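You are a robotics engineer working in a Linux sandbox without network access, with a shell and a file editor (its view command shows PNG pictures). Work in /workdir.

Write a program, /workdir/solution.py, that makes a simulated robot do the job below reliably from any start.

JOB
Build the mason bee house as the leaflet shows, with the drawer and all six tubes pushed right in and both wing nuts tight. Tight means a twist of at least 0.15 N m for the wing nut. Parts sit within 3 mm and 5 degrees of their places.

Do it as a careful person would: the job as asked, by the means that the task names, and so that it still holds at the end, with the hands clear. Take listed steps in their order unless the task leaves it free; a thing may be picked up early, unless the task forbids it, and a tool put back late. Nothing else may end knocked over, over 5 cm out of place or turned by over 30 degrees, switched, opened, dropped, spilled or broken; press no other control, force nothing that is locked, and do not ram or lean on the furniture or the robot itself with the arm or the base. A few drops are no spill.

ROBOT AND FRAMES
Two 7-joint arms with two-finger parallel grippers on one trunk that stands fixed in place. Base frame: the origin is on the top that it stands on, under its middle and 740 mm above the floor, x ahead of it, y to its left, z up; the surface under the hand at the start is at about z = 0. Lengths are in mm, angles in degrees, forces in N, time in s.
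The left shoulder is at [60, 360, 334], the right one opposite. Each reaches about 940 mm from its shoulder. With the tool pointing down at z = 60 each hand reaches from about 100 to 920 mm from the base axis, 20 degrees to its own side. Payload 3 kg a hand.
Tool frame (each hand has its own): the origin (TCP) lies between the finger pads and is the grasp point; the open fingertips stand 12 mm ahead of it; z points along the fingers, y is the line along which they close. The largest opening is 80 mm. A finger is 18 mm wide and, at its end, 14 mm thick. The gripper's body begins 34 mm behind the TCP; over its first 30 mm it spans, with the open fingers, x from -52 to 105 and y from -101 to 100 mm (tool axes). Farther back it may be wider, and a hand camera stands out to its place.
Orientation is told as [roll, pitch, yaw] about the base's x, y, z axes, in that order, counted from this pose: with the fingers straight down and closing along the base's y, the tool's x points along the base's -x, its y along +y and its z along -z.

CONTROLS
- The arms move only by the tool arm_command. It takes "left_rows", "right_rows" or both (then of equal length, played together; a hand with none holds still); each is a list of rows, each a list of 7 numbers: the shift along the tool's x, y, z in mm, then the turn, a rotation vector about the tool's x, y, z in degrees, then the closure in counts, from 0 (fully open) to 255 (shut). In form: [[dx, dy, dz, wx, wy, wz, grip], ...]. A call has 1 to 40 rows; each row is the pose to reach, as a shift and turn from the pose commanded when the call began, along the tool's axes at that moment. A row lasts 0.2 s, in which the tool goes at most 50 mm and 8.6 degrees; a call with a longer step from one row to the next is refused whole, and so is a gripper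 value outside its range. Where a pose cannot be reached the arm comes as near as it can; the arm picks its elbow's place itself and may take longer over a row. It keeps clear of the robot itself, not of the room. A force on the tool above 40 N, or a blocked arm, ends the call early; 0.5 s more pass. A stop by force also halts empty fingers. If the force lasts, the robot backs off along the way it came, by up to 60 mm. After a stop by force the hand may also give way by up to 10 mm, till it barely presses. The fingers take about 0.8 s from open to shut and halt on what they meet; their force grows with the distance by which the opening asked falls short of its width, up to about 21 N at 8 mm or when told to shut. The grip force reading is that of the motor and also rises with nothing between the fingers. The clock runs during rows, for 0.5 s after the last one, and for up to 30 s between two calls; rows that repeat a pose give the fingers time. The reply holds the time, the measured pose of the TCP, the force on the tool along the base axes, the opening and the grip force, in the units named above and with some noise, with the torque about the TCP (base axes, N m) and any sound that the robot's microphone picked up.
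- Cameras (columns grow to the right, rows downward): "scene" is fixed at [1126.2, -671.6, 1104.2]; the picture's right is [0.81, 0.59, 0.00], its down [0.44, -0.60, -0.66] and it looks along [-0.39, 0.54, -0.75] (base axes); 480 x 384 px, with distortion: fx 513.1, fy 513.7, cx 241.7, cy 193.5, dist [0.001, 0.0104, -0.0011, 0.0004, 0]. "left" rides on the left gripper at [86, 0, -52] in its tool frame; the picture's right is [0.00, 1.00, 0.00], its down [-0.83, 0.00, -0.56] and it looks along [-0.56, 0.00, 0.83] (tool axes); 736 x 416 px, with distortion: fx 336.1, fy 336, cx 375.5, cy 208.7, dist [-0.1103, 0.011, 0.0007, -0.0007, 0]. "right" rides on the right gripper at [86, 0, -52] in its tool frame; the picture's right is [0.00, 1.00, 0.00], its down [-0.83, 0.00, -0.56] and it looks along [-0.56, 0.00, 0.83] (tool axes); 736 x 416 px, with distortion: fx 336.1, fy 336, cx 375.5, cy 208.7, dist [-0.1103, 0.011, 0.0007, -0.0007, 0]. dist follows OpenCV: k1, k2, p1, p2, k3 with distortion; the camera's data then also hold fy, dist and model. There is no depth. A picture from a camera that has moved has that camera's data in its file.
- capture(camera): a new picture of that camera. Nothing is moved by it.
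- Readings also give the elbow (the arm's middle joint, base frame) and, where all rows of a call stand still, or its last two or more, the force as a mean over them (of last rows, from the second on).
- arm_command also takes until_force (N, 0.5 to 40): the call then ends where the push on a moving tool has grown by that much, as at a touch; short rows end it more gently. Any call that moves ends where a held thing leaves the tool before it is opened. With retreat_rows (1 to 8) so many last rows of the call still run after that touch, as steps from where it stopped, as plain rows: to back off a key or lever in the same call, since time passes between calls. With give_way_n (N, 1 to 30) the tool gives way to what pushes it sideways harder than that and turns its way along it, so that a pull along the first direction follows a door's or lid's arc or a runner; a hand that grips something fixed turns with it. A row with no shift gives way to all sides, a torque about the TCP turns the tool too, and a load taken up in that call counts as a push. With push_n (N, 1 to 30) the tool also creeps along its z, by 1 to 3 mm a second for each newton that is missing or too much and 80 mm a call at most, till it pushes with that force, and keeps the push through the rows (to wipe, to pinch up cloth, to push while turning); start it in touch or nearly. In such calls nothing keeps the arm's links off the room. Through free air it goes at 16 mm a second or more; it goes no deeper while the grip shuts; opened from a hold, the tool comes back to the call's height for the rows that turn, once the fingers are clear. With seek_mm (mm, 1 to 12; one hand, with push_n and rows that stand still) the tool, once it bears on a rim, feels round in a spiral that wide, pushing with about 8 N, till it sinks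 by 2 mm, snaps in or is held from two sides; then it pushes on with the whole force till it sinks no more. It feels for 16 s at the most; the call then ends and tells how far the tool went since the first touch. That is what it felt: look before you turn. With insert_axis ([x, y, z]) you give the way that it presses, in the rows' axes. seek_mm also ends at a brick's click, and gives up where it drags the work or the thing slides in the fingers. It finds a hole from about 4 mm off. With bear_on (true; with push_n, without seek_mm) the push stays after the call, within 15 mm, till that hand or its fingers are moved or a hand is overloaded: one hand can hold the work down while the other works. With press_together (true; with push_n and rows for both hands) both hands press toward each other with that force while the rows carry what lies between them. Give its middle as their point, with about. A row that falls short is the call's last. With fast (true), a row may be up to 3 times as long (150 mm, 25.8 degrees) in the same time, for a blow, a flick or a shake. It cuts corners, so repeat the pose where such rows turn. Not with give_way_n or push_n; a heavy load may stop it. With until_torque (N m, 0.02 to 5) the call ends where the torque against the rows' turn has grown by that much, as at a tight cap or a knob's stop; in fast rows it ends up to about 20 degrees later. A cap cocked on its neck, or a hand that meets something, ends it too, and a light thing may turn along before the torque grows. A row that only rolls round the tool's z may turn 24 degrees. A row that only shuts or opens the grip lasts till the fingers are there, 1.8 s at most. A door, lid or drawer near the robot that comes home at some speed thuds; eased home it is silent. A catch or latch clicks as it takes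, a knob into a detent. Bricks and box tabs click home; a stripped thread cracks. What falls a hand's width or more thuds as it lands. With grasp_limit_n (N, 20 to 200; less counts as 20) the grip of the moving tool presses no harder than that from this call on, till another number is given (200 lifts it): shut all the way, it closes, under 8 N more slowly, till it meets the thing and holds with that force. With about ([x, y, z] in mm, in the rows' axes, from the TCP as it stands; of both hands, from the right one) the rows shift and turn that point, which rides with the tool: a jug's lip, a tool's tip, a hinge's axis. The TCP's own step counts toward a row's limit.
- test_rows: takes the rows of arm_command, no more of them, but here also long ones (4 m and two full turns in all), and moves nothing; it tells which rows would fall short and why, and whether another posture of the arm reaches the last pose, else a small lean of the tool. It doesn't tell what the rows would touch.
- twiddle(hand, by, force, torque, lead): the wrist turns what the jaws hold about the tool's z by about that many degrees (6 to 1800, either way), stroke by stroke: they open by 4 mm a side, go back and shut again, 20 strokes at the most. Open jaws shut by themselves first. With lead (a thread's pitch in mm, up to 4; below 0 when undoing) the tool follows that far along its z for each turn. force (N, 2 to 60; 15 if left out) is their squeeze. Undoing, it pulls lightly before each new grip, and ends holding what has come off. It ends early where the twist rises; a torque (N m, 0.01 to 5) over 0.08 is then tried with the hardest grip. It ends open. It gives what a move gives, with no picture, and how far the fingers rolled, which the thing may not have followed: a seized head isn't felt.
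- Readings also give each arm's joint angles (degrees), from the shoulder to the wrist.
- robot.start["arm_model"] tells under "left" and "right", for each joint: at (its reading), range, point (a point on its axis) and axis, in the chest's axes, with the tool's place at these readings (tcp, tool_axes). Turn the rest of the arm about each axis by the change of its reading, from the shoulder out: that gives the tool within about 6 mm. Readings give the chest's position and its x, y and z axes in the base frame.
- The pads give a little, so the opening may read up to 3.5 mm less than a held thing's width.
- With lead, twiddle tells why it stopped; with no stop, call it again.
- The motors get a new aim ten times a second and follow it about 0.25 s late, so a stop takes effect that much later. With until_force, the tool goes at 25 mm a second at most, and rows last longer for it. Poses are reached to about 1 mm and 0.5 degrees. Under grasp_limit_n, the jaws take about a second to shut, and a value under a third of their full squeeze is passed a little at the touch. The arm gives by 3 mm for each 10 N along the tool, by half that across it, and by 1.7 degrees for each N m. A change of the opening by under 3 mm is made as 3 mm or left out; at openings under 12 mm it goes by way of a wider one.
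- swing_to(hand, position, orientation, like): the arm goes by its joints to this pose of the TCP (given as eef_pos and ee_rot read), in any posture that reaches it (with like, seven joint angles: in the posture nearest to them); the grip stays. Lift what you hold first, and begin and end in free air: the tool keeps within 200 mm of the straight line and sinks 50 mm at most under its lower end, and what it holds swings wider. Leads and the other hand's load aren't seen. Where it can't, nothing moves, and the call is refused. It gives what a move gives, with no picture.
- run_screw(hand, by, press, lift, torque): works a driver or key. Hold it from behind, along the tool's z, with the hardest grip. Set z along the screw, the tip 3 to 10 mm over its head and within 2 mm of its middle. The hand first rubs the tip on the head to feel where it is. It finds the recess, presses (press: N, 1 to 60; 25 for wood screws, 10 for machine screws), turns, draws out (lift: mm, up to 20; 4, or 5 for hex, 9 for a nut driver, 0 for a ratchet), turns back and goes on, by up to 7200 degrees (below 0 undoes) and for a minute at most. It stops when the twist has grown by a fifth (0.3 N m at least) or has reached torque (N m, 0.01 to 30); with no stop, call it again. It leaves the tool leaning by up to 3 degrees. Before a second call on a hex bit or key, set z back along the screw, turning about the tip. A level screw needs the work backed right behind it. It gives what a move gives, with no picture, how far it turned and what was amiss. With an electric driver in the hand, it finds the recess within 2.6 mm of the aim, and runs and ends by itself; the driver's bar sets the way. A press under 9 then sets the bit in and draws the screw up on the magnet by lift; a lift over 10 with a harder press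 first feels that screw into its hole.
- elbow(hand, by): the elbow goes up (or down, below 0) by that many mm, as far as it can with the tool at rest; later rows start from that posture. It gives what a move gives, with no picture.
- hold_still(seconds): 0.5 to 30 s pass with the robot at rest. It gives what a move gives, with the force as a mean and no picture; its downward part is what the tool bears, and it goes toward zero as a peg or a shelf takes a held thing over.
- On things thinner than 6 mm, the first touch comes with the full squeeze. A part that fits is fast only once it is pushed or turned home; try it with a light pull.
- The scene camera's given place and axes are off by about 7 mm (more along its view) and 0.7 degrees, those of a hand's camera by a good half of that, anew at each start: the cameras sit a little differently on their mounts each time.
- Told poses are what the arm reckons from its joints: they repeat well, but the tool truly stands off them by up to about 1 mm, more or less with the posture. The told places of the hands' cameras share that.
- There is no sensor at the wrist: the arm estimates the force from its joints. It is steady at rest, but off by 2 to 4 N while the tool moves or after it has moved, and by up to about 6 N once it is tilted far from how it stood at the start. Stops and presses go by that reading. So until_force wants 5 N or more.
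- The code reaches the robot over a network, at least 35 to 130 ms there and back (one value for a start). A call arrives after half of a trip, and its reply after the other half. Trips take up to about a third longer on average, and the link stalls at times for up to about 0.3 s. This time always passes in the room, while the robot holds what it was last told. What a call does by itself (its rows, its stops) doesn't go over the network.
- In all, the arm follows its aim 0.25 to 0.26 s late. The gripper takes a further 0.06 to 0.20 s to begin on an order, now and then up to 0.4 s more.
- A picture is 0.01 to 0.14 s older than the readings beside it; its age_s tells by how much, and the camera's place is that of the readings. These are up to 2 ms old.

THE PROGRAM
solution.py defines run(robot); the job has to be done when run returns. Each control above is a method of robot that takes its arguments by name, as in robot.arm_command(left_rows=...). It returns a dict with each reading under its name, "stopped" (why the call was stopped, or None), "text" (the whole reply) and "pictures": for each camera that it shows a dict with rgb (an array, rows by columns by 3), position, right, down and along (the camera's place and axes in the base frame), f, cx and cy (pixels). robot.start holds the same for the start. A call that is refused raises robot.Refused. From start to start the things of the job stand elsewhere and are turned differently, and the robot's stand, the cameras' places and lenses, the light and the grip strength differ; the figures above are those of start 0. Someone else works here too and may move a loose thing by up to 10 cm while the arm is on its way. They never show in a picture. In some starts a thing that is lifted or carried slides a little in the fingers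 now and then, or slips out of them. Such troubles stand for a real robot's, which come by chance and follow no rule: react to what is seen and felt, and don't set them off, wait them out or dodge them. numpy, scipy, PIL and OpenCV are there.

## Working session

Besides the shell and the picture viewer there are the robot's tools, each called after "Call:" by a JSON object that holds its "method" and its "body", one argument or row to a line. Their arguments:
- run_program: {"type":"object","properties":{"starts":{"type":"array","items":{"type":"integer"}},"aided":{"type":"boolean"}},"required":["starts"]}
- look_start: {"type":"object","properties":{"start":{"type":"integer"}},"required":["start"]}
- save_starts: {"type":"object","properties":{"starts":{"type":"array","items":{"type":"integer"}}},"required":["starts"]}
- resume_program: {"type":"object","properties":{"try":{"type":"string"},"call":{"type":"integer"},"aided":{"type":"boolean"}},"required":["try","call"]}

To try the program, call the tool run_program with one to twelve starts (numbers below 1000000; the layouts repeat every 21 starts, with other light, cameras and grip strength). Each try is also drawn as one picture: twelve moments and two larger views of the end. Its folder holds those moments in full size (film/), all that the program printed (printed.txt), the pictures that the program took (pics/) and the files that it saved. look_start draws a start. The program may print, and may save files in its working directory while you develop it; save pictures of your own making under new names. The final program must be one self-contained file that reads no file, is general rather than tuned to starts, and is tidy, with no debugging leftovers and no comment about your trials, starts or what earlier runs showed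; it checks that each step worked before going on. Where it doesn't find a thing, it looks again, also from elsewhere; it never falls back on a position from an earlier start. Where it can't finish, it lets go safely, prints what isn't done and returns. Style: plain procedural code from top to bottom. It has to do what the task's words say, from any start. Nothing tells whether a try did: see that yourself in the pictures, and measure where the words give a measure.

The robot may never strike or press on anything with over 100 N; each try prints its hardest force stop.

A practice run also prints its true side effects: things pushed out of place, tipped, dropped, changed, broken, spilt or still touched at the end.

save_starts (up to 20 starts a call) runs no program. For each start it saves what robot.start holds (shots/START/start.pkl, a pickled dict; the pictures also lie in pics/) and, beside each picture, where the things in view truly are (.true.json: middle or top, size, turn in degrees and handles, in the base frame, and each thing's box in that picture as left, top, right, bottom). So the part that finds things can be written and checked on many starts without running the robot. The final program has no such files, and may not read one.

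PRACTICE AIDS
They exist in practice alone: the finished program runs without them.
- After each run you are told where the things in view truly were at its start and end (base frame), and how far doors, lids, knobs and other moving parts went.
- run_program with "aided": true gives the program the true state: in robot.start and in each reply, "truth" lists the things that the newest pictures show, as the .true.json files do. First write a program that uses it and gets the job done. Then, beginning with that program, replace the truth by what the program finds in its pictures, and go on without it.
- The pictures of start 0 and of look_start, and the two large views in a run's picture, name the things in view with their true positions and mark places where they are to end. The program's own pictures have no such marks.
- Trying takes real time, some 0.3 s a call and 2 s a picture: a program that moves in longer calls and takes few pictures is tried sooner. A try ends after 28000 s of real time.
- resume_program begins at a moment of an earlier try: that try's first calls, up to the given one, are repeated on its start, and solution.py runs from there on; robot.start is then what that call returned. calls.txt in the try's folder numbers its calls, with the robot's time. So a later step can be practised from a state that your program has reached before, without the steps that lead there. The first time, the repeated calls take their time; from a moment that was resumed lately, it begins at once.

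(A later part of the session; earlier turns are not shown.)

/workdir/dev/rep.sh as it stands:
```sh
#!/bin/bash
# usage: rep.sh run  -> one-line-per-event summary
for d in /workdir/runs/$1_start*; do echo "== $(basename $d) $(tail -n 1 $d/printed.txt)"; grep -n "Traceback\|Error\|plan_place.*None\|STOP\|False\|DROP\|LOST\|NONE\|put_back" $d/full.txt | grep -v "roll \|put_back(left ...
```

Call:
{"method": "run_program", "body": {
  "starts": [144,145,146,147,148,149,150,151,152]
}}

```text
start 144: the program ran to its end; ended at 1149 s after 709 calls; force stops 0; side effects: none; picture: runs/044_start144/film.png
truly, at the start (base frame, mm): bee house shell middle [417.0, -22.0, 78.0], turned 43.0 degrees; cocoon drawer middle [679.0, 11.0, 21.0], turned 50.0 degrees; nest block middle [137.0, -201.0, 50.0], turned -25.0 degrees; nest tube middle [267.0, -345.0, 22.0], turned 45.0 degrees; nest tube middle [290.0, -322.0, 22.0], turned 45.0 degrees; nest tube middle [313.0, -300.0, 22.0], turned 45.0 degrees; nest tube middle [335.0, -277.0, 22.0], turned 45.0 degrees; nest tube middle [358.0, -254.0, 22.0], turned 45.0 degrees; nest tube middle [380.0, -232.0, 22.0], turned 45.0 degrees; bird guard middle [711.0, 152.0, 52.0], turned 135.0 degrees; bee house roof middle [540.0, 238.0, 22.0], turned 130.0 degrees; wing nut middle [322.0, -153.0, 15.0], turned 173.0 degrees; wing nut middle [230.0, -67.0, 15.0], turned -107.0 degrees; bee roof board middle [605.0, 117.0, 13.0], turned 45.0 degrees; nest tube board middle [262.0, -226.0, 11.0], turned 45.0 degrees; bee house leaflet middle [232.0, 268.0, 133.0], turned 51.0 degrees
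truly, at the end (base frame, mm): bee house shell middle [482.0, -137.0, 78.0], turned -30.0 degrees; cocoon drawer middle [456.0, -182.0, 25.0], turned -30.0 degrees; nest block middle [136.0, -200.0, 50.0], turned -26.0 degrees; nest tube middle [268.0, -345.0, 22.0], turned 45.0 degrees; nest tube middle [290.0, -322.0, 22.0], turned 45.0 degrees; nest tube middle [313.0, -300.0, 22.0], turned 45.0 degrees; nest tube middle [335.0, -277.0, 22.0], turned 45.0 degrees; nest tube middle [358.0, -255.0, 22.0], turned 45.0 degrees; nest tube middle [381.0, -232.0, 22.0], turned 45.0 degrees; bird guard middle [711.0, 152.0, 52.0], turned 135.0 degrees; bee house roof middle [540.0, 238.0, 22.0], turned 130.0 degrees; wing nut middle [325.0, -153.0, 14.0], turned 173.0 degrees; wing nut middle [230.0, -70.0, 15.0], turned -107.0 degrees; bee house leaflet middle [232.0, 268.0, 133.0], turned 51.0 degrees
truly, parts that move: kitchen scale tare button slides from 0 (shut) to 2 (open) mm: -0 at the start, -0 to -0 on the way, -0 at the end
Not done: block, tube 1, tube 2, tube 3, tube 4, tube 5, tube 6, guard, roof, nut 1, nut 2 cpu 72

start 145: the program ran to its end; ended at 575 s after 343 calls; force stops 1, the hardest at 50 N; side effects: none; picture: runs/044_start145/film.png
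truly, at the start (base frame, mm): bee house shell middle [477.0, -46.0, 78.0], turned 14.0 degrees; cocoon drawer middle [672.0, 111.0, 21.0], turned -116.0 degrees; nest block middle [403.0, -345.0, 50.0], turned -81.0 degrees; nest tube middle [633.0, -355.0, 22.0], turned 90.0 degrees; nest tube middle [633.0, -323.0, 22.0], turned 90.0 degrees; nest tube middle [633.0, -291.0, 22.0], turned 90.0 degrees; nest tube middle [633.0, -259.0, 22.0], turned 90.0 degrees; nest tube middle [633.0, -227.0, 22.0], turned 90.0 degrees; nest tube middle [633.0, -195.0, 22.0], turned 90.0 degrees; bird guard middle [595.0, 310.0, 52.0], turned 180.0 degrees; bee house roof middle [484.0, 185.0, 22.0], turned 90.0 degrees; wing nut middle [500.0, -205.0, 16.0], turned 90.0 degrees; wing nut middle [464.0, -215.0, 15.0], turned 87.0 degrees; nest tube board middle [545.0, -275.0, 11.0], turned 90.0 degrees; bee roof board middle [545.0, 210.0, 13.0], turned 90.0 degrees
truly, at the end (base frame, mm): bee house shell middle [509.0, -44.0, 78.0], turned -13.0 degrees; cocoon drawer middle [499.0, -95.0, 25.0], turned -13.0 degrees; nest block middle [514.0, -25.0, 90.0], turned -13.0 degrees; nest tube middle [477.0, -31.0, 65.0], turned -13.0 degrees; nest tube middle [632.0, -326.0, 25.0], turned 96.0 degrees; nest tube middle [630.0, -271.0, 22.0], turned 84.0 degrees; nest tube middle [633.0, -239.0, 22.0], turned 84.0 degrees; nest tube middle [636.0, -207.0, 22.0], turned 84.0 degrees; nest tube middle [639.0, -176.0, 22.0], turned 84.0 degrees; bird guard middle [595.0, 310.0, 52.0], turned 180.0 degrees; bee house roof middle [484.0, 185.0, 22.0], turned 90.0 degrees; wing nut middle [505.0, -175.0, 16.0], turned 85.0 degrees; wing nut middle [467.0, -159.0, 15.0], turned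 88.0 degrees; kitchen scale middle [280.0, 700.0, 169.0], turned -90.0 degrees
truly, parts that move: Boskoop tray of the fruit rack slides from 0 (shut) to 240 (open) mm: 0 at the start, 0 to 0 on the way, 0 at the end
Not done: tube 2, tube 3, tube 4, tube 5, tube 6, guard, roof, nut 1, nut 2 cpu 117

start 146: the program ran to its end; ended at 4291 s after 2688 calls; force stops 374, the hardest at 110 N; side effects: none; picture: runs/044_start146/film.png
truly, at the start (base frame, mm): bee house shell middle [523.0, -35.0, 78.0], turned 94.0 degrees; cocoon drawer middle [653.0, 132.0, 21.0], turned 92.0 degrees; nest block middle [468.0, -349.0, 50.0], turned 41.0 degrees; nest tube middle [633.0, -355.0, 22.0], turned 90.0 degrees; nest tube middle [633.0, -323.0, 22.0], turned 90.0 degrees; nest tube middle [633.0, -291.0, 22.0], turned 90.0 degrees; nest tube middle [633.0, -259.0, 22.0], turned 90.0 degrees; nest tube middle [633.0, -227.0, 22.0], turned 90.0 degrees; nest tube middle [633.0, -195.0, 22.0], turned 90.0 degrees; bird guard middle [588.0, 310.0, 52.0], turned -180.0 degrees; bee house roof middle [477.0, 185.0, 22.0], turned 90.0 degrees; wing nut middle [512.0, -177.0, 15.0], turned 135.0 degrees; wing nut middle [374.0, -169.0, 7.0], turned 56.0 degrees; bee roof board middle [538.0, 210.0, 13.0], turned 90.0 degrees; nest tube board middle [545.0, -275.0, 11.0], turned 90.0 degrees; bee house leaflet middle [200.0, 27.0, 133.0], turned 102.0 degrees
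truly, at the end (base frame, mm): bee house shell middle [529.0, -51.0, 78.0], turned 0.0 degrees; cocoon drawer middle [529.0, -104.0, 25.0], turned 0.0 degrees; nest block middle [530.0, -30.0, 90.0], turned 0.0 degrees; nest tube middle [495.0, -44.0, 65.0], turned -1.0 degrees; nest tube middle [530.0, -45.0, 65.0], turned 0.0 degrees; nest tube middle [564.0, -45.0, 65.0], turned 0.0 degrees; bird guard middle [529.0, -123.0, 92.0], turned 179.0 degrees; bee house roof middle [530.0, -56.0, 150.0], turned -1.0 degrees; wing nut middle [526.0, -232.0, 16.0], turned 58.0 degrees; wing nut middle [461.0, -56.0, 155.0], turned -42.0 degrees; kitchen scale middle [280.0, 700.0, 169.0], turned -90.0 degrees
truly, parts that move: Boskoop tray of the fruit rack slides from 0 (shut) to 240 (open) mm: 0 at the start, 0 to 0 on the way, 0 at the end; kitchen scale tare button slides from 0 (shut) to 2 (open) mm: -0 at the start, -0 to -0 on the way, -0 at the end
Not done: nut 2 cpu 425

start 147: the program ran to its end; ended at 1934 s after 1376 calls; force stops 1, the hardest at 40 N; side effects: none; picture: runs/044_start147/film.png
truly, at the start (base frame, mm): bee house shell middle [527.0, 12.0, 78.0], turned -100.0 degrees; cocoon drawer middle [654.0, 249.0, 21.0], turned 93.0 degrees; nest block middle [381.0, -287.0, 49.0], turned 114.0 degrees; nest tube middle [633.0, -305.0, 22.0], turned 90.0 degrees; nest tube middle [633.0, -273.0, 22.0], turned 90.0 degrees; nest tube middle [633.0, -241.0, 22.0], turned 90.0 degrees; nest tube middle [633.0, -209.0, 22.0], turned 90.0 degrees; nest tube middle [633.0, -177.0, 22.0], turned 90.0 degrees; nest tube middle [633.0, -145.0, 22.0], turned 90.0 degrees; bird guard middle [595.0, 362.0, 52.0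], turned 178.0 degrees; bee house roof middle [479.0, 241.0, 22.0], turned 88.0 degrees; wing nut middle [532.0, -121.0, 15.0], turned 128.0 degrees; wing nut middle [368.0, -159.0, 7.0], turned 114.0 degrees; nest tube board middle [545.0, -225.0, 11.0], turned 90.0 degrees; bee roof board middle [541.0, 264.0, 13.0], turned 88.0 degrees; bee house leaflet middle [201.0, 73.0, 133.0], turned 94.0 degrees
truly, at the end (base frame, mm): bee house shell middle [532.0, -4.0, 78.0], turned 0.0 degrees; cocoon drawer middle [533.0, -57.0, 25.0], turned 0.0 degrees; nest block middle [532.0, 16.0, 90.0], turned 0.0 degrees; nest tube middle [498.0, 2.0, 65.0], turned 0.0 degrees; nest tube middle [531.0, 2.0, 65.0], turned 0.0 degrees; nest tube middle [566.0, 2.0, 65.0], turned 0.0 degrees; bird guard middle [533.0, -76.0, 92.0], turned 180.0 degrees; bee house roof middle [533.0, -8.0, 150.0], turned 0.0 degrees; wing nut middle [600.0, -10.0, 155.0], turned -32.0 degrees; wing nut middle [464.0, -10.0, 155.0], turned 144.0 degrees; kitchen scale tare button middle [194.0, 695.0, 179.0], slid to -0.0 (shut 0.0, open 2.0); kitchen scale middle [280.0, 750.0, 169.0], turned -90.0 degrees
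truly, parts that move: kitchen scale tare button slides from 0 (shut) to 2 (open) mm: -0 at the start, -0 to -0 on the way, -0 at the end
built. cpu 125

start 148: the program ran to its end; ended at 1835 s after 1110 calls; force stops 1, the hardest at 53 N; side effects: none; picture: runs/044_start148/film.png
truly, at the start (base frame, mm): bee house shell middle [542.0, 73.0, 78.0], turned -100.0 degrees; cocoon drawer middle [612.0, 286.0, 21.0], turned -62.0 degrees; nest block middle [400.0, -210.0, 50.0], turned 161.0 degrees; nest tube middle [633.0, -255.0, 22.0], turned 90.0 degrees; nest tube middle [633.0, -223.0, 22.0], turned 90.0 degrees; nest tube middle [633.0, -191.0, 22.0], turned 90.0 degrees; nest tube middle [633.0, -159.0, 22.0], turned 90.0 degrees; nest tube middle [633.0, -127.0, 22.0], turned 90.0 degrees; nest tube middle [633.0, -95.0, 22.0], turned 90.0 degrees; bird guard middle [590.0, 402.0, 52.0], turned 179.0 degrees; bee house roof middle [411.0, 357.0, 22.0], turned -3.0 degrees; wing nut middle [508.0, -59.0, 7.0], turned 80.0 degrees; wing nut middle [362.0, -93.0, 7.0], turned 139.0 degrees; bee roof board middle [538.0, 303.0, 13.0], turned 89.0 degrees; nest tube board middle [545.0, -175.0, 11.0], turned 90.0 degrees
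truly, at the end (base frame, mm): bee house shell middle [563.0, 34.0, 78.0], turned -16.0 degrees; cocoon drawer middle [548.0, -17.0, 25.0], turned -17.0 degrees; nest block middle [569.0, 53.0, 90.0], turned -16.0 degrees; nest tube middle [531.0, 49.0, 65.0], turned -16.0 degrees; nest tube middle [564.0, 39.0, 65.0], turned -16.0 degrees; nest tube middle [597.0, 30.0, 65.0], turned -17.0 degrees; nest tube middle [533.0, 49.0, 95.0], turned -16.0 degrees; nest tube middle [565.0, 40.0, 95.0], turned -17.0 degrees; nest tube middle [598.0, 30.0, 95.0], turned -17.0 degrees; bird guard middle [543.0, -35.0, 92.0], turned 163.0 degrees; bee house roof middle [562.0, 29.0, 150.0], turned 163.0 degrees; wing nut middle [496.0, 48.0, 155.0], turned -48.0 degrees; wing nut middle [626.0, 9.0, 161.0], turned 162.0 degrees; kitchen scale middle [280.0, 800.0, 169.0], turned -90.0 degrees
Not done: nut 2 cpu 186

start 149: the program ran to its end; ended at 1929 s after 1270 calls; force stops 0; side effects: none; picture: runs/044_start149/film.png
truly, at the start (base frame, mm): bee house shell middle [483.0, -67.0, 78.0], turned 94.0 degrees; cocoon drawer middle [675.0, 80.0, 21.0], turned 13.0 degrees; nest block middle [407.0, -352.0, 50.0], turned -37.0 degrees; nest tube middle [633.0, -405.0, 22.0], turned 90.0 degrees; nest tube middle [633.0, -373.0, 22.0], turned 90.0 degrees; nest tube middle [633.0, -341.0, 22.0], turned 90.0 degrees; nest tube middle [633.0, -309.0, 22.0], turned 90.0 degrees; nest tube middle [633.0, -277.0, 22.0], turned 90.0 degrees; nest tube middle [633.0, -245.0, 22.0], turned 90.0 degrees; bird guard middle [595.0, 260.0, 52.0], turned 180.0 degrees; bee house roof middle [484.0, 135.0, 22.0], turned 90.0 degrees; wing nut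 middle [487.0, -240.0, 15.0], turned 93.0 degrees; wing nut middle [386.0, -234.0, 7.0], turned 117.0 degrees; bee roof board middle [545.0, 160.0, 13.0], turned 90.0 degrees; nest tube board middle [545.0, -325.0, 11.0], turned 90.0 degrees; bee house leaflet middle [189.0, 9.0, 133.0], turned 92.0 degrees
truly, at the end (base frame, mm): bee house shell middle [487.0, -100.0, 78.0], turned 17.0 degrees; cocoon drawer middle [501.0, -151.0, 25.0], turned 16.0 degrees; nest block middle [482.0, -81.0, 90.0], turned 16.0 degrees; nest tube middle [453.0, -104.0, 65.0], turned 17.0 degrees; nest tube middle [486.0, -94.0, 65.0], turned 17.0 degrees; nest tube middle [519.0, -85.0, 65.0], turned 16.0 degrees; bird guard middle [506.0, -169.0, 92.0], turned -164.0 degrees; bee house roof middle [489.0, -105.0, 150.0], turned 16.0 degrees; wing nut middle [423.0, -125.0, 155.0], turned -26.0 degrees; wing nut middle [554.0, -86.0, 155.0], turned -104.0 degrees; kitchen scale middle [280.0, 650.0, 169.0], turned -90.0 degrees
truly, parts that move: kitchen scale tare button slides from 0 (shut) to 2 (open) mm: -0 at the start, -0 to -0 on the way, -0 at the end
built. cpu 177

start 150: the program ran to its end; ended at 1527 s after 1000 calls; force stops 0; side effects: none; picture: runs/044_start150/film.png
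truly, at the start (base frame, mm): bee house shell middle [476.0, 63.0, 78.0], turned 79.0 degrees; cocoon drawer middle [669.0, 228.0, 21.0], turned 138.0 degrees; nest block middle [399.0, -259.0, 50.0], turned -144.0 degrees; nest tube middle [633.0, -255.0, 22.0], turned 90.0 degrees; nest tube middle [633.0, -223.0, 22.0], turned 90.0 degrees; nest tube middle [633.0, -191.0, 22.0], turned 90.0 degrees; nest tube middle [633.0, -159.0, 22.0], turned 90.0 degrees; nest tube middle [633.0, -127.0, 22.0], turned 90.0 degrees; nest tube middle [633.0, -95.0, 22.0], turned 90.0 degrees; bird guard middle [592.0, 411.0, 52.0], turned 178.0 degrees; bee house roof middle [475.0, 291.0, 22.0], turned 88.0 degrees; wing nut middle [519.0, -94.0, 15.0], turned 140.0 degrees; wing nut middle [356.0, -114.0, 7.0], turned -173.0 degrees; nest tube board middle [545.0, -175.0, 11.0], turned 90.0 degrees; bee roof board middle [537.0, 313.0, 13.0], turned 88.0 degrees
truly, at the end (base frame, mm): bee house shell middle [499.0, 47.0, 78.0], turned 15.0 degrees; cocoon drawer middle [512.0, -5.0, 25.0], turned 15.0 degrees; nest block middle [495.0, 67.0, 90.0], turned 15.0 degrees; nest tube middle [465.0, 44.0, 65.0], turned 15.0 degrees; nest tube middle [497.0, 52.0, 65.0], turned 15.0 degrees; nest tube middle [531.0, 61.0, 65.0], turned 15.0 degrees; bird guard middle [517.0, -22.0, 92.0], turned 15.0 degrees; bee house roof middle [501.0, 42.0, 150.0], turned 15.0 degrees; wing nut middle [435.0, 24.0, 155.0], turned 160.0 degrees; wing nut middle [566.0, 59.0, 155.0], turned 97.0 degrees; kitchen scale middle [280.0, 800.0, 169.0], turned -90.0 degrees
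built. cpu 130

start 151: the program ran to its end; ended at 1497 s after 1007 calls; force stops 0; side effects: none; picture: runs/044_start151/film.png
truly, at the start (base frame, mm): bee house shell middle [522.0, 69.0, 78.0], turned 96.0 degrees; cocoon drawer middle [649.0, 275.0, 21.0], turned 90.0 degrees; nest block middle [397.0, -260.0, 50.0], turned -66.0 degrees; nest tube middle [633.0, -255.0, 22.0], turned 90.0 degrees; nest tube middle [633.0, -223.0, 22.0], turned 90.0 degrees; nest tube middle [633.0, -191.0, 22.0], turned 90.0 degrees; nest tube middle [633.0, -159.0, 22.0], turned 90.0 degrees; nest tube middle [633.0, -127.0, 22.0], turned 90.0 degrees; nest tube middle [633.0, -95.0, 22.0], turned 90.0 degrees; bird guard middle [595.0, 410.0, 52.0], turned -180.0 degrees; bee house roof middle [484.0, 285.0, 22.0], turned 90.0 degrees; wing nut middle [500.0, -105.0, 16.0], turned 90.0 degrees; wing nut middle [443.0, -112.0, 15.0], turned -124.0 degrees; bee roof board middle [545.0, 310.0, 13.0], turned 90.0 degrees; nest tube board middle [545.0, -175.0, 11.0], turned 90.0 degrees
truly, at the end (base frame, mm): bee house shell middle [538.0, 43.0, 78.0], turned 0.0 degrees; cocoon drawer middle [537.0, -10.0, 25.0], turned 0.0 degrees; nest block middle [538.0, 63.0, 90.0], turned 0.0 degrees; nest tube middle [503.0, 49.0, 65.0], turned 0.0 degrees; nest tube middle [538.0, 49.0, 65.0], turned 0.0 degrees; nest tube middle [571.0, 49.0, 65.0], turned 0.0 degrees; bird guard middle [537.0, -28.0, 92.0], turned 180.0 degrees; bee house roof middle [537.0, 37.0, 150.0], turned 0.0 degrees; wing nut middle [606.0, 37.0, 155.0], turned 147.0 degrees; wing nut middle [470.0, 38.0, 155.0], turned -39.0 degrees; kitchen scale middle [280.0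, 800.0, 169.0], turned -90.0 degrees
built. cpu 99

start 152: the program ran to its end; ended at 1710 s after 1092 calls; force stops 0; side effects: none; picture: runs/044_start152/film.png
truly, at the start (base frame, mm): bee house shell middle [468.0, 43.0, 78.0], turned -105.0 degrees; cocoon drawer middle [629.0, 288.0, 21.0], turned -62.0 degrees; nest block middle [373.0, -244.0, 49.0], turned -112.0 degrees; nest tube middle [633.0, -255.0, 22.0], turned 90.0 degrees; nest tube middle [633.0, -223.0, 22.0], turned 90.0 degrees; nest tube middle [633.0, -191.0, 22.0], turned 90.0 degrees; nest tube middle [633.0, -159.0, 22.0], turned 90.0 degrees; nest tube middle [633.0, -127.0, 22.0], turned 90.0 degrees; nest tube middle [633.0, -95.0, 22.0], turned 90.0 degrees; bird guard middle [559.0, 409.0, 52.0], turned 180.0 degrees; bee house roof middle [448.0, 284.0, 22.0], turned 90.0 degrees; wing nut middle [500.0, -105.0, 16.0], turned 90.0 degrees; wing nut middle [429.0, -83.0, 15.0], turned -18.0 degrees; nest tube board middle [545.0, -175.0, 11.0], turned 90.0 degrees; bee roof board middle [509.0, 309.0, 13.0], turned 90.0 degrees
truly, at the end (base frame, mm): bee house shell middle [532.0, 43.0, 78.0], turned 1.0 degrees; cocoon drawer middle [532.0, -10.0, 25.0], turned 1.0 degrees; nest block middle [531.0, 63.0, 90.0], turned 1.0 degrees; nest tube middle [497.0, 48.0, 65.0], turned 1.0 degrees; nest tube middle [531.0, 48.0, 65.0], turned 1.0 degrees; nest tube middle [565.0, 49.0, 65.0], turned 1.0 degrees; bird guard middle [532.0, -29.0, 92.0], turned -179.0 degrees; bee house roof middle [533.0, 37.0, 150.0], turned 1.0 degrees; wing nut middle [464.0, 36.0, 155.0], turned 132.0 degrees; wing nut middle [600.0, 38.0, 161.0], turned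 177.0 degrees; kitchen scale middle [280.0, 800.0, 169.0], turned -90.0 degrees
truly, parts that move: kitchen scale tare button slides from 0 (shut) to 2 (open) mm: -0 at the start, -0 to -0 on the way, -0 at the end
Not done: nut 2 cpu 182
```

```bash
cd /workdir && dev/rep.sh 044 130 16
```

```text
== 044_start144 Not done: block, tube 1, tube 2, tube 3, tube 4, tube 5, tube 6, guard, roof, nut 1, nut 2 cpu 72
24:  v21 shell LOST(0.0,0.0,0.0|0.0 0.0 0.0) 0.00
25:line_up(right,block) -> False c138
26:bring(right,block) -> False c138
30:  v24 shell LOST(0.0,0.0,0.0|0.0 0.0 0.0) 0.00
31:line_up(right,block) -> False c150
32:bring(right,block) -> False c150
33:put_back right block c150
34:fell_in(right,block) -> False c156
35:find(block) -> False c160
40:  v39 shell LOST(0.0,0.0,0.0|0.0 0.0 0.0) 0.00
41:line_up(right,block) -> False c222
42:bring(right,block) -> False c222
46:  v42 shell LOST(0.0,0.0,0.0|0.0 0.0 0.0) 0.00
47:line_up(right,block) -> False c234
48:bring(right,block) -> False c234
49:put_back right block c234
== 044_start145 Not done: tube 2, tube 3, tube 4, tube 5, tube 6, guard, roof, nut 1, nut 2 cpu 117
1:find(tube board) -> False c25
38:travel(left) -> False c189
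39:take(left,tube 1) -> False c189
40:fell_in(left,tube 1) -> False c189
41:  STOP c191 left [561.9, 560.4, 189.2] F[1.1, 0.9, -0.4]  the force on the tool passed its 
42:travel(left) -> False c191
43:find(tube 1) -> False c201
62:line_up(right,tube 2) -> False c313
63:bring(right,tube 2) -> False c313
67:  v57 shell LOST(0.0,0.0,0.0|0.0 0.0 0.0) 0.00
68:line_up(right,tube 2) -> False c323
69:bring(right,tube 2) -> False c323
70:put_back right tube 2 c323
71:  STOP c329 right [693.4, -323.2, 30.0] F[2.0, 0.4, 2.8]  the force on the tool changed by 
72:fell_in(right,tube 2) -> False c331
74:plan_place tube 2 (635.4,-207.1,22.3|0.0 -0.0 84.3) -> None 0s
== 044_start146 Not done: nut 2 cpu 425
4:plan_place nut 1 (367.2,-164.0,6.9|90.0 0.0 56.1) -> None 9s
6:  v10-10 nut 1 r7 NONE [ 374. -169.    0.]
7:  v10 nut 1 LOST(0.0,0.0,0.0|0.0 0.0 0.0) 0.00
8:take(right,nut 1) -> False c49
9:move(nut 1,right) -> False c49
10:  v11-12 nut 1 r25 NONE [ 374. -169.    0.]
13:plan_place nut 1 (305.5,-210.5,6.9|90.0 0.0 34.8) -> None 9s
17:  STOP c90 right [309.7, -217.5, 15.0] F[1.7, -0.9, 0.0]  the force on the tool changed by 
18:  STOP c92 right [309.5, -216.5, 17.6] F[2.2, -2.0, 0.4]  the force on the tool passed its 
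19:  v19-19 nut 1 r7 NONE [ 439. -196.    8.]
20:  v19 nut 1 LOST(0.0,0.0,0.0|0.0 0.0 0.0) 0.08
21:move(nut 1,right) -> False c99
27:  STOP c120 right [452.8, -194.7, 20.5] F[0.5, -2.9, 2.5]  the force on the tool changed by 
161:  STOP c608 right [452.4, -206.7, 20.1] F[1.3, -1.0, 2.2]  the force on the tool changed by 
168:  STOP c629 right [514.5, -180.7, 22.8] F[0.7, -1.8, 3.4]  the force on the tool changed by 
169:  v91-91 nut 2 r7 NONE [ 516. -251.    8.]
c1268 swing l False [-27, 6, 0, 147, 0, 27, -26] ['the left wrist leant on something, up to 64 N', 'stopped (left hand): the arm was blocked
c1269 arm_c l False outside); the commanded pose is now the measured one']
c1270 swing l False outside); the commanded pose is now the measured one']
c1343 arm_c l False  ['the left wrist leant on something, up to 7 N', 'stopped in row 7 (left hand): the force on the tool passed its limit 
== 044_start147 built. cpu 125
7:  STOP c55 right [530.5, -122.2, 22.2] F[1.0, -2.5, 1.5]  the force on the tool changed by 
8:take(right,nut 2) -> False c59
9:move(nut 2,right) -> False c59
15:  STOP c84 right [541.3, -107.9, 14.4] F[-0.1, -1.1, 1.6]  the force on the tool changed by 
16:  STOP c86 right [542.0, -110.1, 17.2] F[-2.3, -3.2, 4.0]  the force on the tool passed its 
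145:  STOP c564 left [531.9, -76.2, 216.9] F[0.6, 0.6, 0.4]  the force on the tool changed by 
146:enter(left,guard) -> False c564
151:  STOP c584 left [533.6, -77.9, 217.4] F[0.7, 0.6, -1.5]  the force on the tool changed by 
152:enter(left,guard) -> False c584
159:enter(left,guard) -> False c606
164:  STOP c626 left [532.5, -78.8, 216.2] F[-0.1, 1.2, -1.0]  the force on the tool changed by 
165:enter(left,guard) -> False c626
170:  STOP c646 left [534.2, -77.2, 215.1] F[-0.2, 0.4, 0.8]  the force on the tool changed by 
171:enter(left,guard) -> False c646
176:  STOP c666 left [532.5, -77.5, 216.6] F[-1.3, 1.2, -0.9]  the force on the tool changed by 
177:enter(left,guard) -> False c666
== 044_start148 Not done: nut 2 cpu 186
4:plan_place nut 1 (499.4,-58.0,6.9|90.0 0.0 80.9) -> None 0s
8:  STOP c58 right [507.1, -59.4, 20.1] F[1.4, -1.1, 1.1]  the force on the tool changed by 
142:  STOP c545 right [503.4, -113.7, 22.5] F[1.9, -0.6, 1.9]  the force on the tool changed by 
143:  STOP c547 right [504.7, -113.7, 24.8] F[3.0, -2.6, 5.5]  the force on the tool passed its 
150:  STOP c568 right [360.8, -94.1, 12.3] F[1.3, -0.5, 1.1]  the force on the tool changed by 
157:  STOP c589 right [415.1, -103.4, 20.2] F[2.7, -2.2, 1.2]  the force on the tool changed by 
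174:  STOP c668 right [498.5, -126.0, 21.4] F[1.9, -0.8, 1.9]  the force on the tool changed by 
176:stand_up(nut 1) -> False c686
183:  STOP c713 left [653.7, 89.6, 161.4] F[-1.5, -0.1, 5.3]  the force on the tool changed by 
187:  STOP c729 right [500.2, 53.0, 168.7] F[1.2, -0.7, 2.0]  the force on the tool changed by 
188:  STOP c730 right [495.4, 50.0, 165.4] F[-1.6, 0.0, 1.9]  it sank and bears again, or is he
216:  STOP c816 right [495.9, 49.7, 161.7] F[2.8, -1.9, 0.4]  the torque grew by the amount ask
232:  STOP c859 right [420.5, -119.5, 20.6] F[1.2, -1.3, 2.0]  the force on the tool changed by 
233:  STOP c863 right [420.4, -119.2, 230.1] F[3.0, -1.0, 0.9]  the held thing left the tool; the
234:travel(right) -> False c863
235:put_back right nut 2 c863
c863 arm_c r False left the tool; the commanded pose is now the measured one']
c942 arm_c r False left the tool; the commanded pose is now the measured one']
== 044_start149 built. cpu 177
12:enter(left,drawer) -> False c83
19:enter(left,drawer) -> False c105
148:  STOP c559 right [486.5, -240.5, 22.9] F[-0.6, 0.1, 0.9]  the force on the tool changed by 
152:plan_place nut 2 (378.7,-238.8,6.9|90.0 0.0 118.9) -> None 0s
156:  STOP c582 right [384.6, -234.8, 20.4] F[1.0, -0.3, 0.8]  the force on the tool changed by 
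163:  STOP c605 right [420.7, -247.4, 23.0] F[0.7, -0.6, 1.3]  the force on the tool changed by 
164:  v85-85 nut 2 r7 NONE [ 404. -307.    8.]
165:  v85 nut 2 LOST(0.0,0.0,0.0|0.0 0.0 0.0) 0.15
166:move(nut 2,right) -> False c614
182:  STOP c690 right [472.0, -289.3, 20.6] F[0.1, 0.5, 0.7]  the force on the tool changed by 
184:  STOP c705 right [446.1, -196.1, 160.8] F[1.7, -2.2, 2.3]  the force on the tool changed by 
185:stand_up(nut 1) -> False c707
192:  STOP c735 left [538.0, -16.6, 161.0] F[-0.9, 0.4, 3.5]  the force on the tool changed by 
196:  STOP c751 right [427.2, -128.2, 169.0] F[-0.4, 0.5, 0.7]  the force on the tool changed by 
197:  STOP c752 right [424.2, -128.5, 165.5] F[0.9, 0.5, 1.0]  it sank and bears again, or is he
225:  STOP c838 right [424.5, -128.6, 162.4] F[-0.7, -1.1, 1.3]  the torque grew by the amount ask
c881 swing r False left the tool; the commanded pose is now the measured one']
== 044_start150 built. cpu 130
134:  STOP c512 right [517.0, -94.3, 22.5] F[2.3, -1.3, 1.5]  the force on the tool changed by 
139:  v76-76 nut 2 r7 NONE [ 356. -114.    0.]
140:  v76 nut 2 LOST(0.0,0.0,0.0|0.0 0.0 0.0) 0.46
141:take(right,nut 2) -> False c525
142:move(nut 2,right) -> False c525
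148:  STOP c545 right [355.2, -115.2, 12.2] F[-0.8, -0.8, -1.6]  the force on the tool changed by 
165:  v91 held nut 1 LOST(0.0,0.0,0.0|0.0 0.0 0.0) 0.34
166:set_on(right) -> False c636
167:put_back right nut 1 c637
174:  STOP c675 left [549.6, 132.2, 161.0] F[-0.5, -2.3, 0.3]  the force on the tool changed by 
178:  STOP c691 right [436.9, 22.0, 170.7] F[0.3, -1.6, 0.1]  the force on the tool changed by 
179:  STOP c692 right [434.4, 22.8, 167.6] F[0.5, -0.2, 0.6]  it sank and bears again, or is he
195:  STOP c742 right [435.2, 22.5, 163.1] F[1.2, -0.3, -0.2]  the torque grew by the amount ask
214:  STOP c784 right [434.1, 22.6, 161.7] F[-1.8, 0.6, -0.7]  the torque grew by the amount ask
231:  STOP c828 right [407.6, -128.2, 20.1] F[-1.5, -1.6, -0.1]  the force on the tool changed by 
233:stand_up(nut 2) -> False c845
== 044_start151 built. cpu 99
125:  STOP c496 left [537.2, -28.1, 217.9] F[1.1, 0.9, 0.7]  the force on the tool changed by 
126:enter(left,guard) -> False c496
131:  STOP c516 left [537.9, -28.0, 217.6] F[-0.4, 0.6, 0.1]  the force on the tool changed by 
132:enter(left,guard) -> False c516
146:  STOP c558 right [441.9, -114.7, 20.3] F[-0.8, -0.3, 2.2]  the force on the tool changed by 
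169:  STOP c654 right [435.7, -130.2, 20.1] F[0.0, -1.2, 1.2]  the force on the tool changed by 
171:stand_up(nut 1) -> False c671
178:  STOP c698 left [609.8, 112.8, 161.3] F[0.9, -1.6, -0.6]  the force on the tool changed by 
209:  STOP c800 right [470.0, 37.0, 162.5] F[0.9, -0.8, 0.9]  the torque grew by the amount ask
223:  v105-105 nut 2 r7 NONE [ 498. -124.    8.]
224:  v105 nut 2 LOST(0.0,0.0,0.0|0.0 0.0 0.0) 0.01
225:take(right,nut 2) -> False c835
226:  v106-107 nut 2 r25 NONE [ 498. -124.    8.]
233:  STOP c885 left [466.5, 116.4, 160.0] F[-2.3, -0.9, -2.0]  the force on the tool changed by 
264:  STOP c987 right [605.0, 37.4, 162.3] F[1.6, -0.1, 0.3]  the torque grew by the amount ask
== 044_start152 Not done: nut 2 cpu 182
131:enter(left,guard) -> False c520
151:  STOP c581 right [427.9, -81.7, 22.9] F[-0.2, 1.3, 0.6]  the force on the tool changed by 
152:  v82-82 nut 2 r7 NONE [422. -98.   8.]
153:  v82 nut 2 LOST(0.0,0.0,0.0|0.0 0.0 0.0) 0.02
154:move(nut 2,right) -> False c590
155:  v83-84 nut 2 r25 NONE [422. -98.   8.]
158:plan_place nut 2 (417.2,-67.1,6.9|90.0 0.0 -134.8) -> None 0s
162:  STOP c633 right [411.9, -62.2, 15.0] F[-1.4, 1.2, 1.4]  the force on the tool changed by 
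169:  STOP c656 right [423.8, -105.3, 20.2] F[-1.0, 2.3, 1.7]  the force on the tool changed by 
182:  STOP c718 left [530.8, 36.3, 176.2] F[-1.6, -1.8, 0.5]  the force on the tool changed by 
183:press_down(left,roof) -> False c719
192:  STOP c753 left [606.9, 109.5, 161.4] F[-1.0, -1.9, -0.3]  the force on the tool changed by 
196:  STOP c769 right [466.6, 34.9, 170.2] F[0.1, 2.2, 1.2]  the force on the tool changed by 
197:  STOP c770 right [463.3, 35.1, 167.2] F[-0.4, 0.5, 1.4]  it sank and bears again, or is he
226:  STOP c857 right [463.8, 35.1, 161.7] F[-0.3, 0.2, 0.6]  the torque grew by the amount ask
241:  STOP c901 right [414.8, -113.3, 20.3] F[0.2, 0.8, 0.0]  the force on the tool changed by 
```

```bash
cd /workdir && sed -n 1,36p runs/044_start144/full.txt | cut -c1-170; echo ======; sed -n 28,80p runs/044_start145/full.txt | cut -c1-170; echo; grep -n "^c18[0-9] \|^c19[0-2] " runs/044_start145/moves.txt | cut -c1-330
```

```text
  v6-7 nut 1 r14 (321.7,-161.1,14.9|90.0 0.0 172.6) 0.55 0.78
  v8-9 nut 2 r14 (238.1,-69.7,14.9|90.0 0.0 -107.5) 0.57 0.77
MARK survey call=43 t=95.6
  v10 drawer (-0.4,-0.5,0.1|-0.1 0.2 -0.1) 0.79
  v11 held drawer (0.2,-0.8,1.3|-0.2 0.7 0.3) 0.78
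  v12 held drawer (0.2,-0.3,-0.1|-0.3 -0.2 0.2) 0.76
  v12 shell (-0.4,0.7,0.1|0.0 -0.1 0.2) 0.77
  v13 held drawer (0.4,-0.2,0.1|-0.0 -0.2 0.2) 0.77
  v13 shell (-0.0,0.1,-0.1|0.0 0.0 -0.1) 0.68
  v14 held drawer (-0.7,0.3,-0.4|0.3 0.3 -0.2) 0.83
  v14 shell (-0.1,0.2,0.2|-0.0 -0.0 -0.0) 0.62
enter(left,drawer) -> True c83
  v15 drawer (0.2,2.4,-0.2|0.1 -0.2 -0.4) 0.83
  v16 shell (0.6,1.6,-0.2|-0.0 -0.0 -0.0) 0.73
push_in(left,drawer) = 0.9 c95
MARK drawer call=95 t=167.3
plan_place shell (414.9,-20.4,-0.1|-0.0 -0.0 42.6) -> (481.4,-137.4,0.0|0.0 0.0 -30.0) right lift 10 3s
  v17 shell (0.2,0.3,0.7|0.0 -0.0 -0.0) 0.80
  v18 shell (-0.1,0.8,0.8|-0.0 -0.0 0.3) 0.81
move(shell,right) -> True c116
  v19 block (-0.1,1.0,0.4|0.0 0.1 -0.2) 0.86
  v20 held block (-0.3,-0.5,0.5|-0.1 0.1 -0.0) 0.80
  v21 held block (-0.1,-0.0,-0.0|-0.0 0.1 0.0) 0.83
  v21 shell LOST(0.0,0.0,0.0|0.0 0.0 0.0) 0.00
line_up(right,block) -> False c138
bring(right,block) -> False c138
  v22 shell (0.2,0.0,-0.5|0.0 0.0 0.1) 0.81
  v23 held block (0.0,-0.0,0.1|-0.2 -0.1 -0.1) 0.90
  v24 held block (0.4,-0.0,0.0|-0.0 -0.4 -0.4) 0.74
  v24 shell LOST(0.0,0.0,0.0|0.0 0.0 0.0) 0.00
line_up(right,block) -> False c150
bring(right,block) -> False c150
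put_back right block c150
fell_in(right,block) -> False c156
find(block) -> False c160
find_again(block) -> True c202
======
  v26 held block (0.1,-0.2,-0.0|-0.2 -0.1 0.0) 0.91
  v26 shell (-0.5,0.2,0.1|0.0 -0.0 0.0) 0.93
  v27 held block (0.0,0.1,-0.0|0.2 -0.0 -0.0) 0.93
  v27 shell (-0.3,0.0,0.1|-0.0 -0.0 0.2) 0.85
  v28 held block (-0.0,0.0,-0.0|0.0 0.0 0.0) 0.95
  v28 shell (0.4,0.1,-0.0|-0.0 0.0 -0.3) 0.77
enter(right,block) -> True c181
  v29 shell (0.1,0.2,-0.1|0.0 -0.0 0.2) 0.85
short_of_home(block) = 0.4 c186
MARK block call=186 t=294.4
travel(left) -> False c189
take(left,tube 1) -> False c189
fell_in(left,tube 1) -> False c189
  STOP c191 left [561.9, 560.4, 189.2] F[1.1, 0.9, -0.4]  the force on the tool passed its 
travel(left) -> False c191
find(tube 1) -> False c201
find_again(tube 1) -> True c242
  v45 tube 1 (0.2,-1.1,-0.1|-0.0 -0.0 -0.2) 0.81
  v46 held tube 1 (0.1,1.1,-0.0|0.0 0.0 0.7) 1.00
  v47 held tube 1 (0.8,-1.0,-3.1|-0.7 -0.0 -0.8) 0.98
  v47 shell (0.3,0.1,-0.4|-0.0 0.0 -0.0) 0.82
  v48 held tube 1 (0.0,-0.0,0.0|-0.0 0.0 0.0) 0.97
  v48 shell (0.2,-0.2,-0.5|-0.0 0.0 -0.2) 0.73
  v49 held tube 1 (0.0,-0.0,0.0|-0.0 0.0 -0.0) 0.97
  v49 shell (-0.2,-0.1,-0.4|0.0 0.0 0.0) 0.74
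enter(right,tube 1) -> True c281
  v50 tube 1 (-0.1,0.9,-0.2|0.1 0.0 -0.3) 0.87
  v51 shell (0.1,-0.3,0.1|-0.0 0.0 -0.0) 0.65
push_in(right,tube 1) = -0.6 c291
MARK tube 1 call=291 t=457.4
  v52 tube 2 (-0.2,-1.4,-0.1|-0.0 -0.0 -0.1) 0.82
  v53 held tube 2 (0.1,1.2,-0.0|0.0 0.0 0.1) 0.94
  v54 held tube 2 (-2.2,-5.1,20.0|19.2 -1.1 2.7) 0.47
  v54 shell (0.8,4.7,-0.6|0.0 -0.0 2.1) 0.89
line_up(right,tube 2) -> False c313
bring(right,tube 2) -> False c313
  v55 shell (0.1,0.3,-0.1|0.0 -0.0 0.1) 0.85
  v56 held tube 2 (0.9,-2.2,10.3|10.0 -0.2 -1.1) 0.50
  v57 held tube 2 (-1.1,-12.4,-38.0|-29.3 0.8 0.4) 0.79
  v57 shell LOST(0.0,0.0,0.0|0.0 0.0 0.0) 0.00
line_up(right,tube 2) -> False c323
bring(right,tube 2) -> False c323
put_back right tube 2 c323
  STOP c329 right [693.4, -323.2, 30.0] F[2.0, 0.4, 2.8]  the force on the tool changed by 
fell_in(right,tube 2) -> False c331
find_again(tube 2) -> True c342
plan_place tube 2 (635.4,-207.1,22.3|0.0 -0.0 84.3) -> None 0s
arrange(tube 2) -> False c342
plan_place shell (506.3,-52.2,-0.1|0.0 -0.0 -13.3) -> None 19s
arrange(shell) -> False c342
plan_place shell (506.3,-52.2,-0.1|0.0 -0.0 -13.3) -> None 47s
arrange(shell) -> False c342

99:c181 arm_c r True [508.8, -38.4, 128.2] [0.0, 0.0, 74.5] q[35, 19, 0, 127, 0, 34, -39] F[0.7, 0.9, -0.7] g17.8  []
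100:c182 arm_c r True [508.7, -38.2, 128.3] [-0.4, 0.3, 74.5] q[36, 19, 0, 127, -1, 34, -38] F[0.9, 0.8, 1.4] g38.0  []
101:c183 arm_c r True [508.9, -38.1, 173.6] [-0.4, 0.3, 74.5] q[35, 14, 0, 126, -1, 40, -38] F[-0.4, -0.4, 0.7] g38.0  []
102:c184 swing r True [452.7, -238.9, 169.3] [-0.1, 58.1, -105.7] q[12, -2, -12, 156, 88, 54, 31] F[-2.0, -3.2, 4.2] g38.0 [6, -2, -5, 156, 89, 54, 31] []
103:c187 arm_c l True [399.9, 450.0, 420.0] [-0.2, -0.1, 0.1] q[-16, -38, 1, 141, 1, 77, -15] F[-1.6, -0.2, -0.1] g19.5  []
104:c188 swing r True [400.0, -450.1, 420.1] [0.3, -0.1, 0.1] q[-14, -38, -1, 141, 0, 77, -14] F[1.0, 1.3, 1.3] g38.0 [-15, -38, 0, 141, 0, 77, -15] []
105:c189 arm_c l True [629.6, 550.8, 88.9] [2.7, 31.4, 2.1] q[-15, 45, -1, 86, -9, 79, -10] F[-11.2, -4.1, 22.6] g19.5  []
106:c190 arm_c l True [630.6, 541.7, 88.1] [3.1, 31.3, 2.0] q[-14, 45, -1, 86, -9, 79, -9] F[-13.0, -21.4, 23.4] g75.6  []
107:c191 arm_c l False [561.9, 560.4, 189.2] [-1.0, 18.3, -0.4] q[-20, 18, 0, 114, -6, 66, -17] F[1.1, 0.9, -0.4] g79.9  ['stopped in row 7 (left hand): the force on the tool passed its limit at 50 N (the readings are from after the stop); the commanded pose is now the measured one']
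108:c192 arm_c l True [614.0, 628.3, 317.6] [0.0, 0.1, -120.1] q[-34, 12, 9, 105, -2, 63, -145] F[-1.5, 1.3, -1.1] g79.9  []
```

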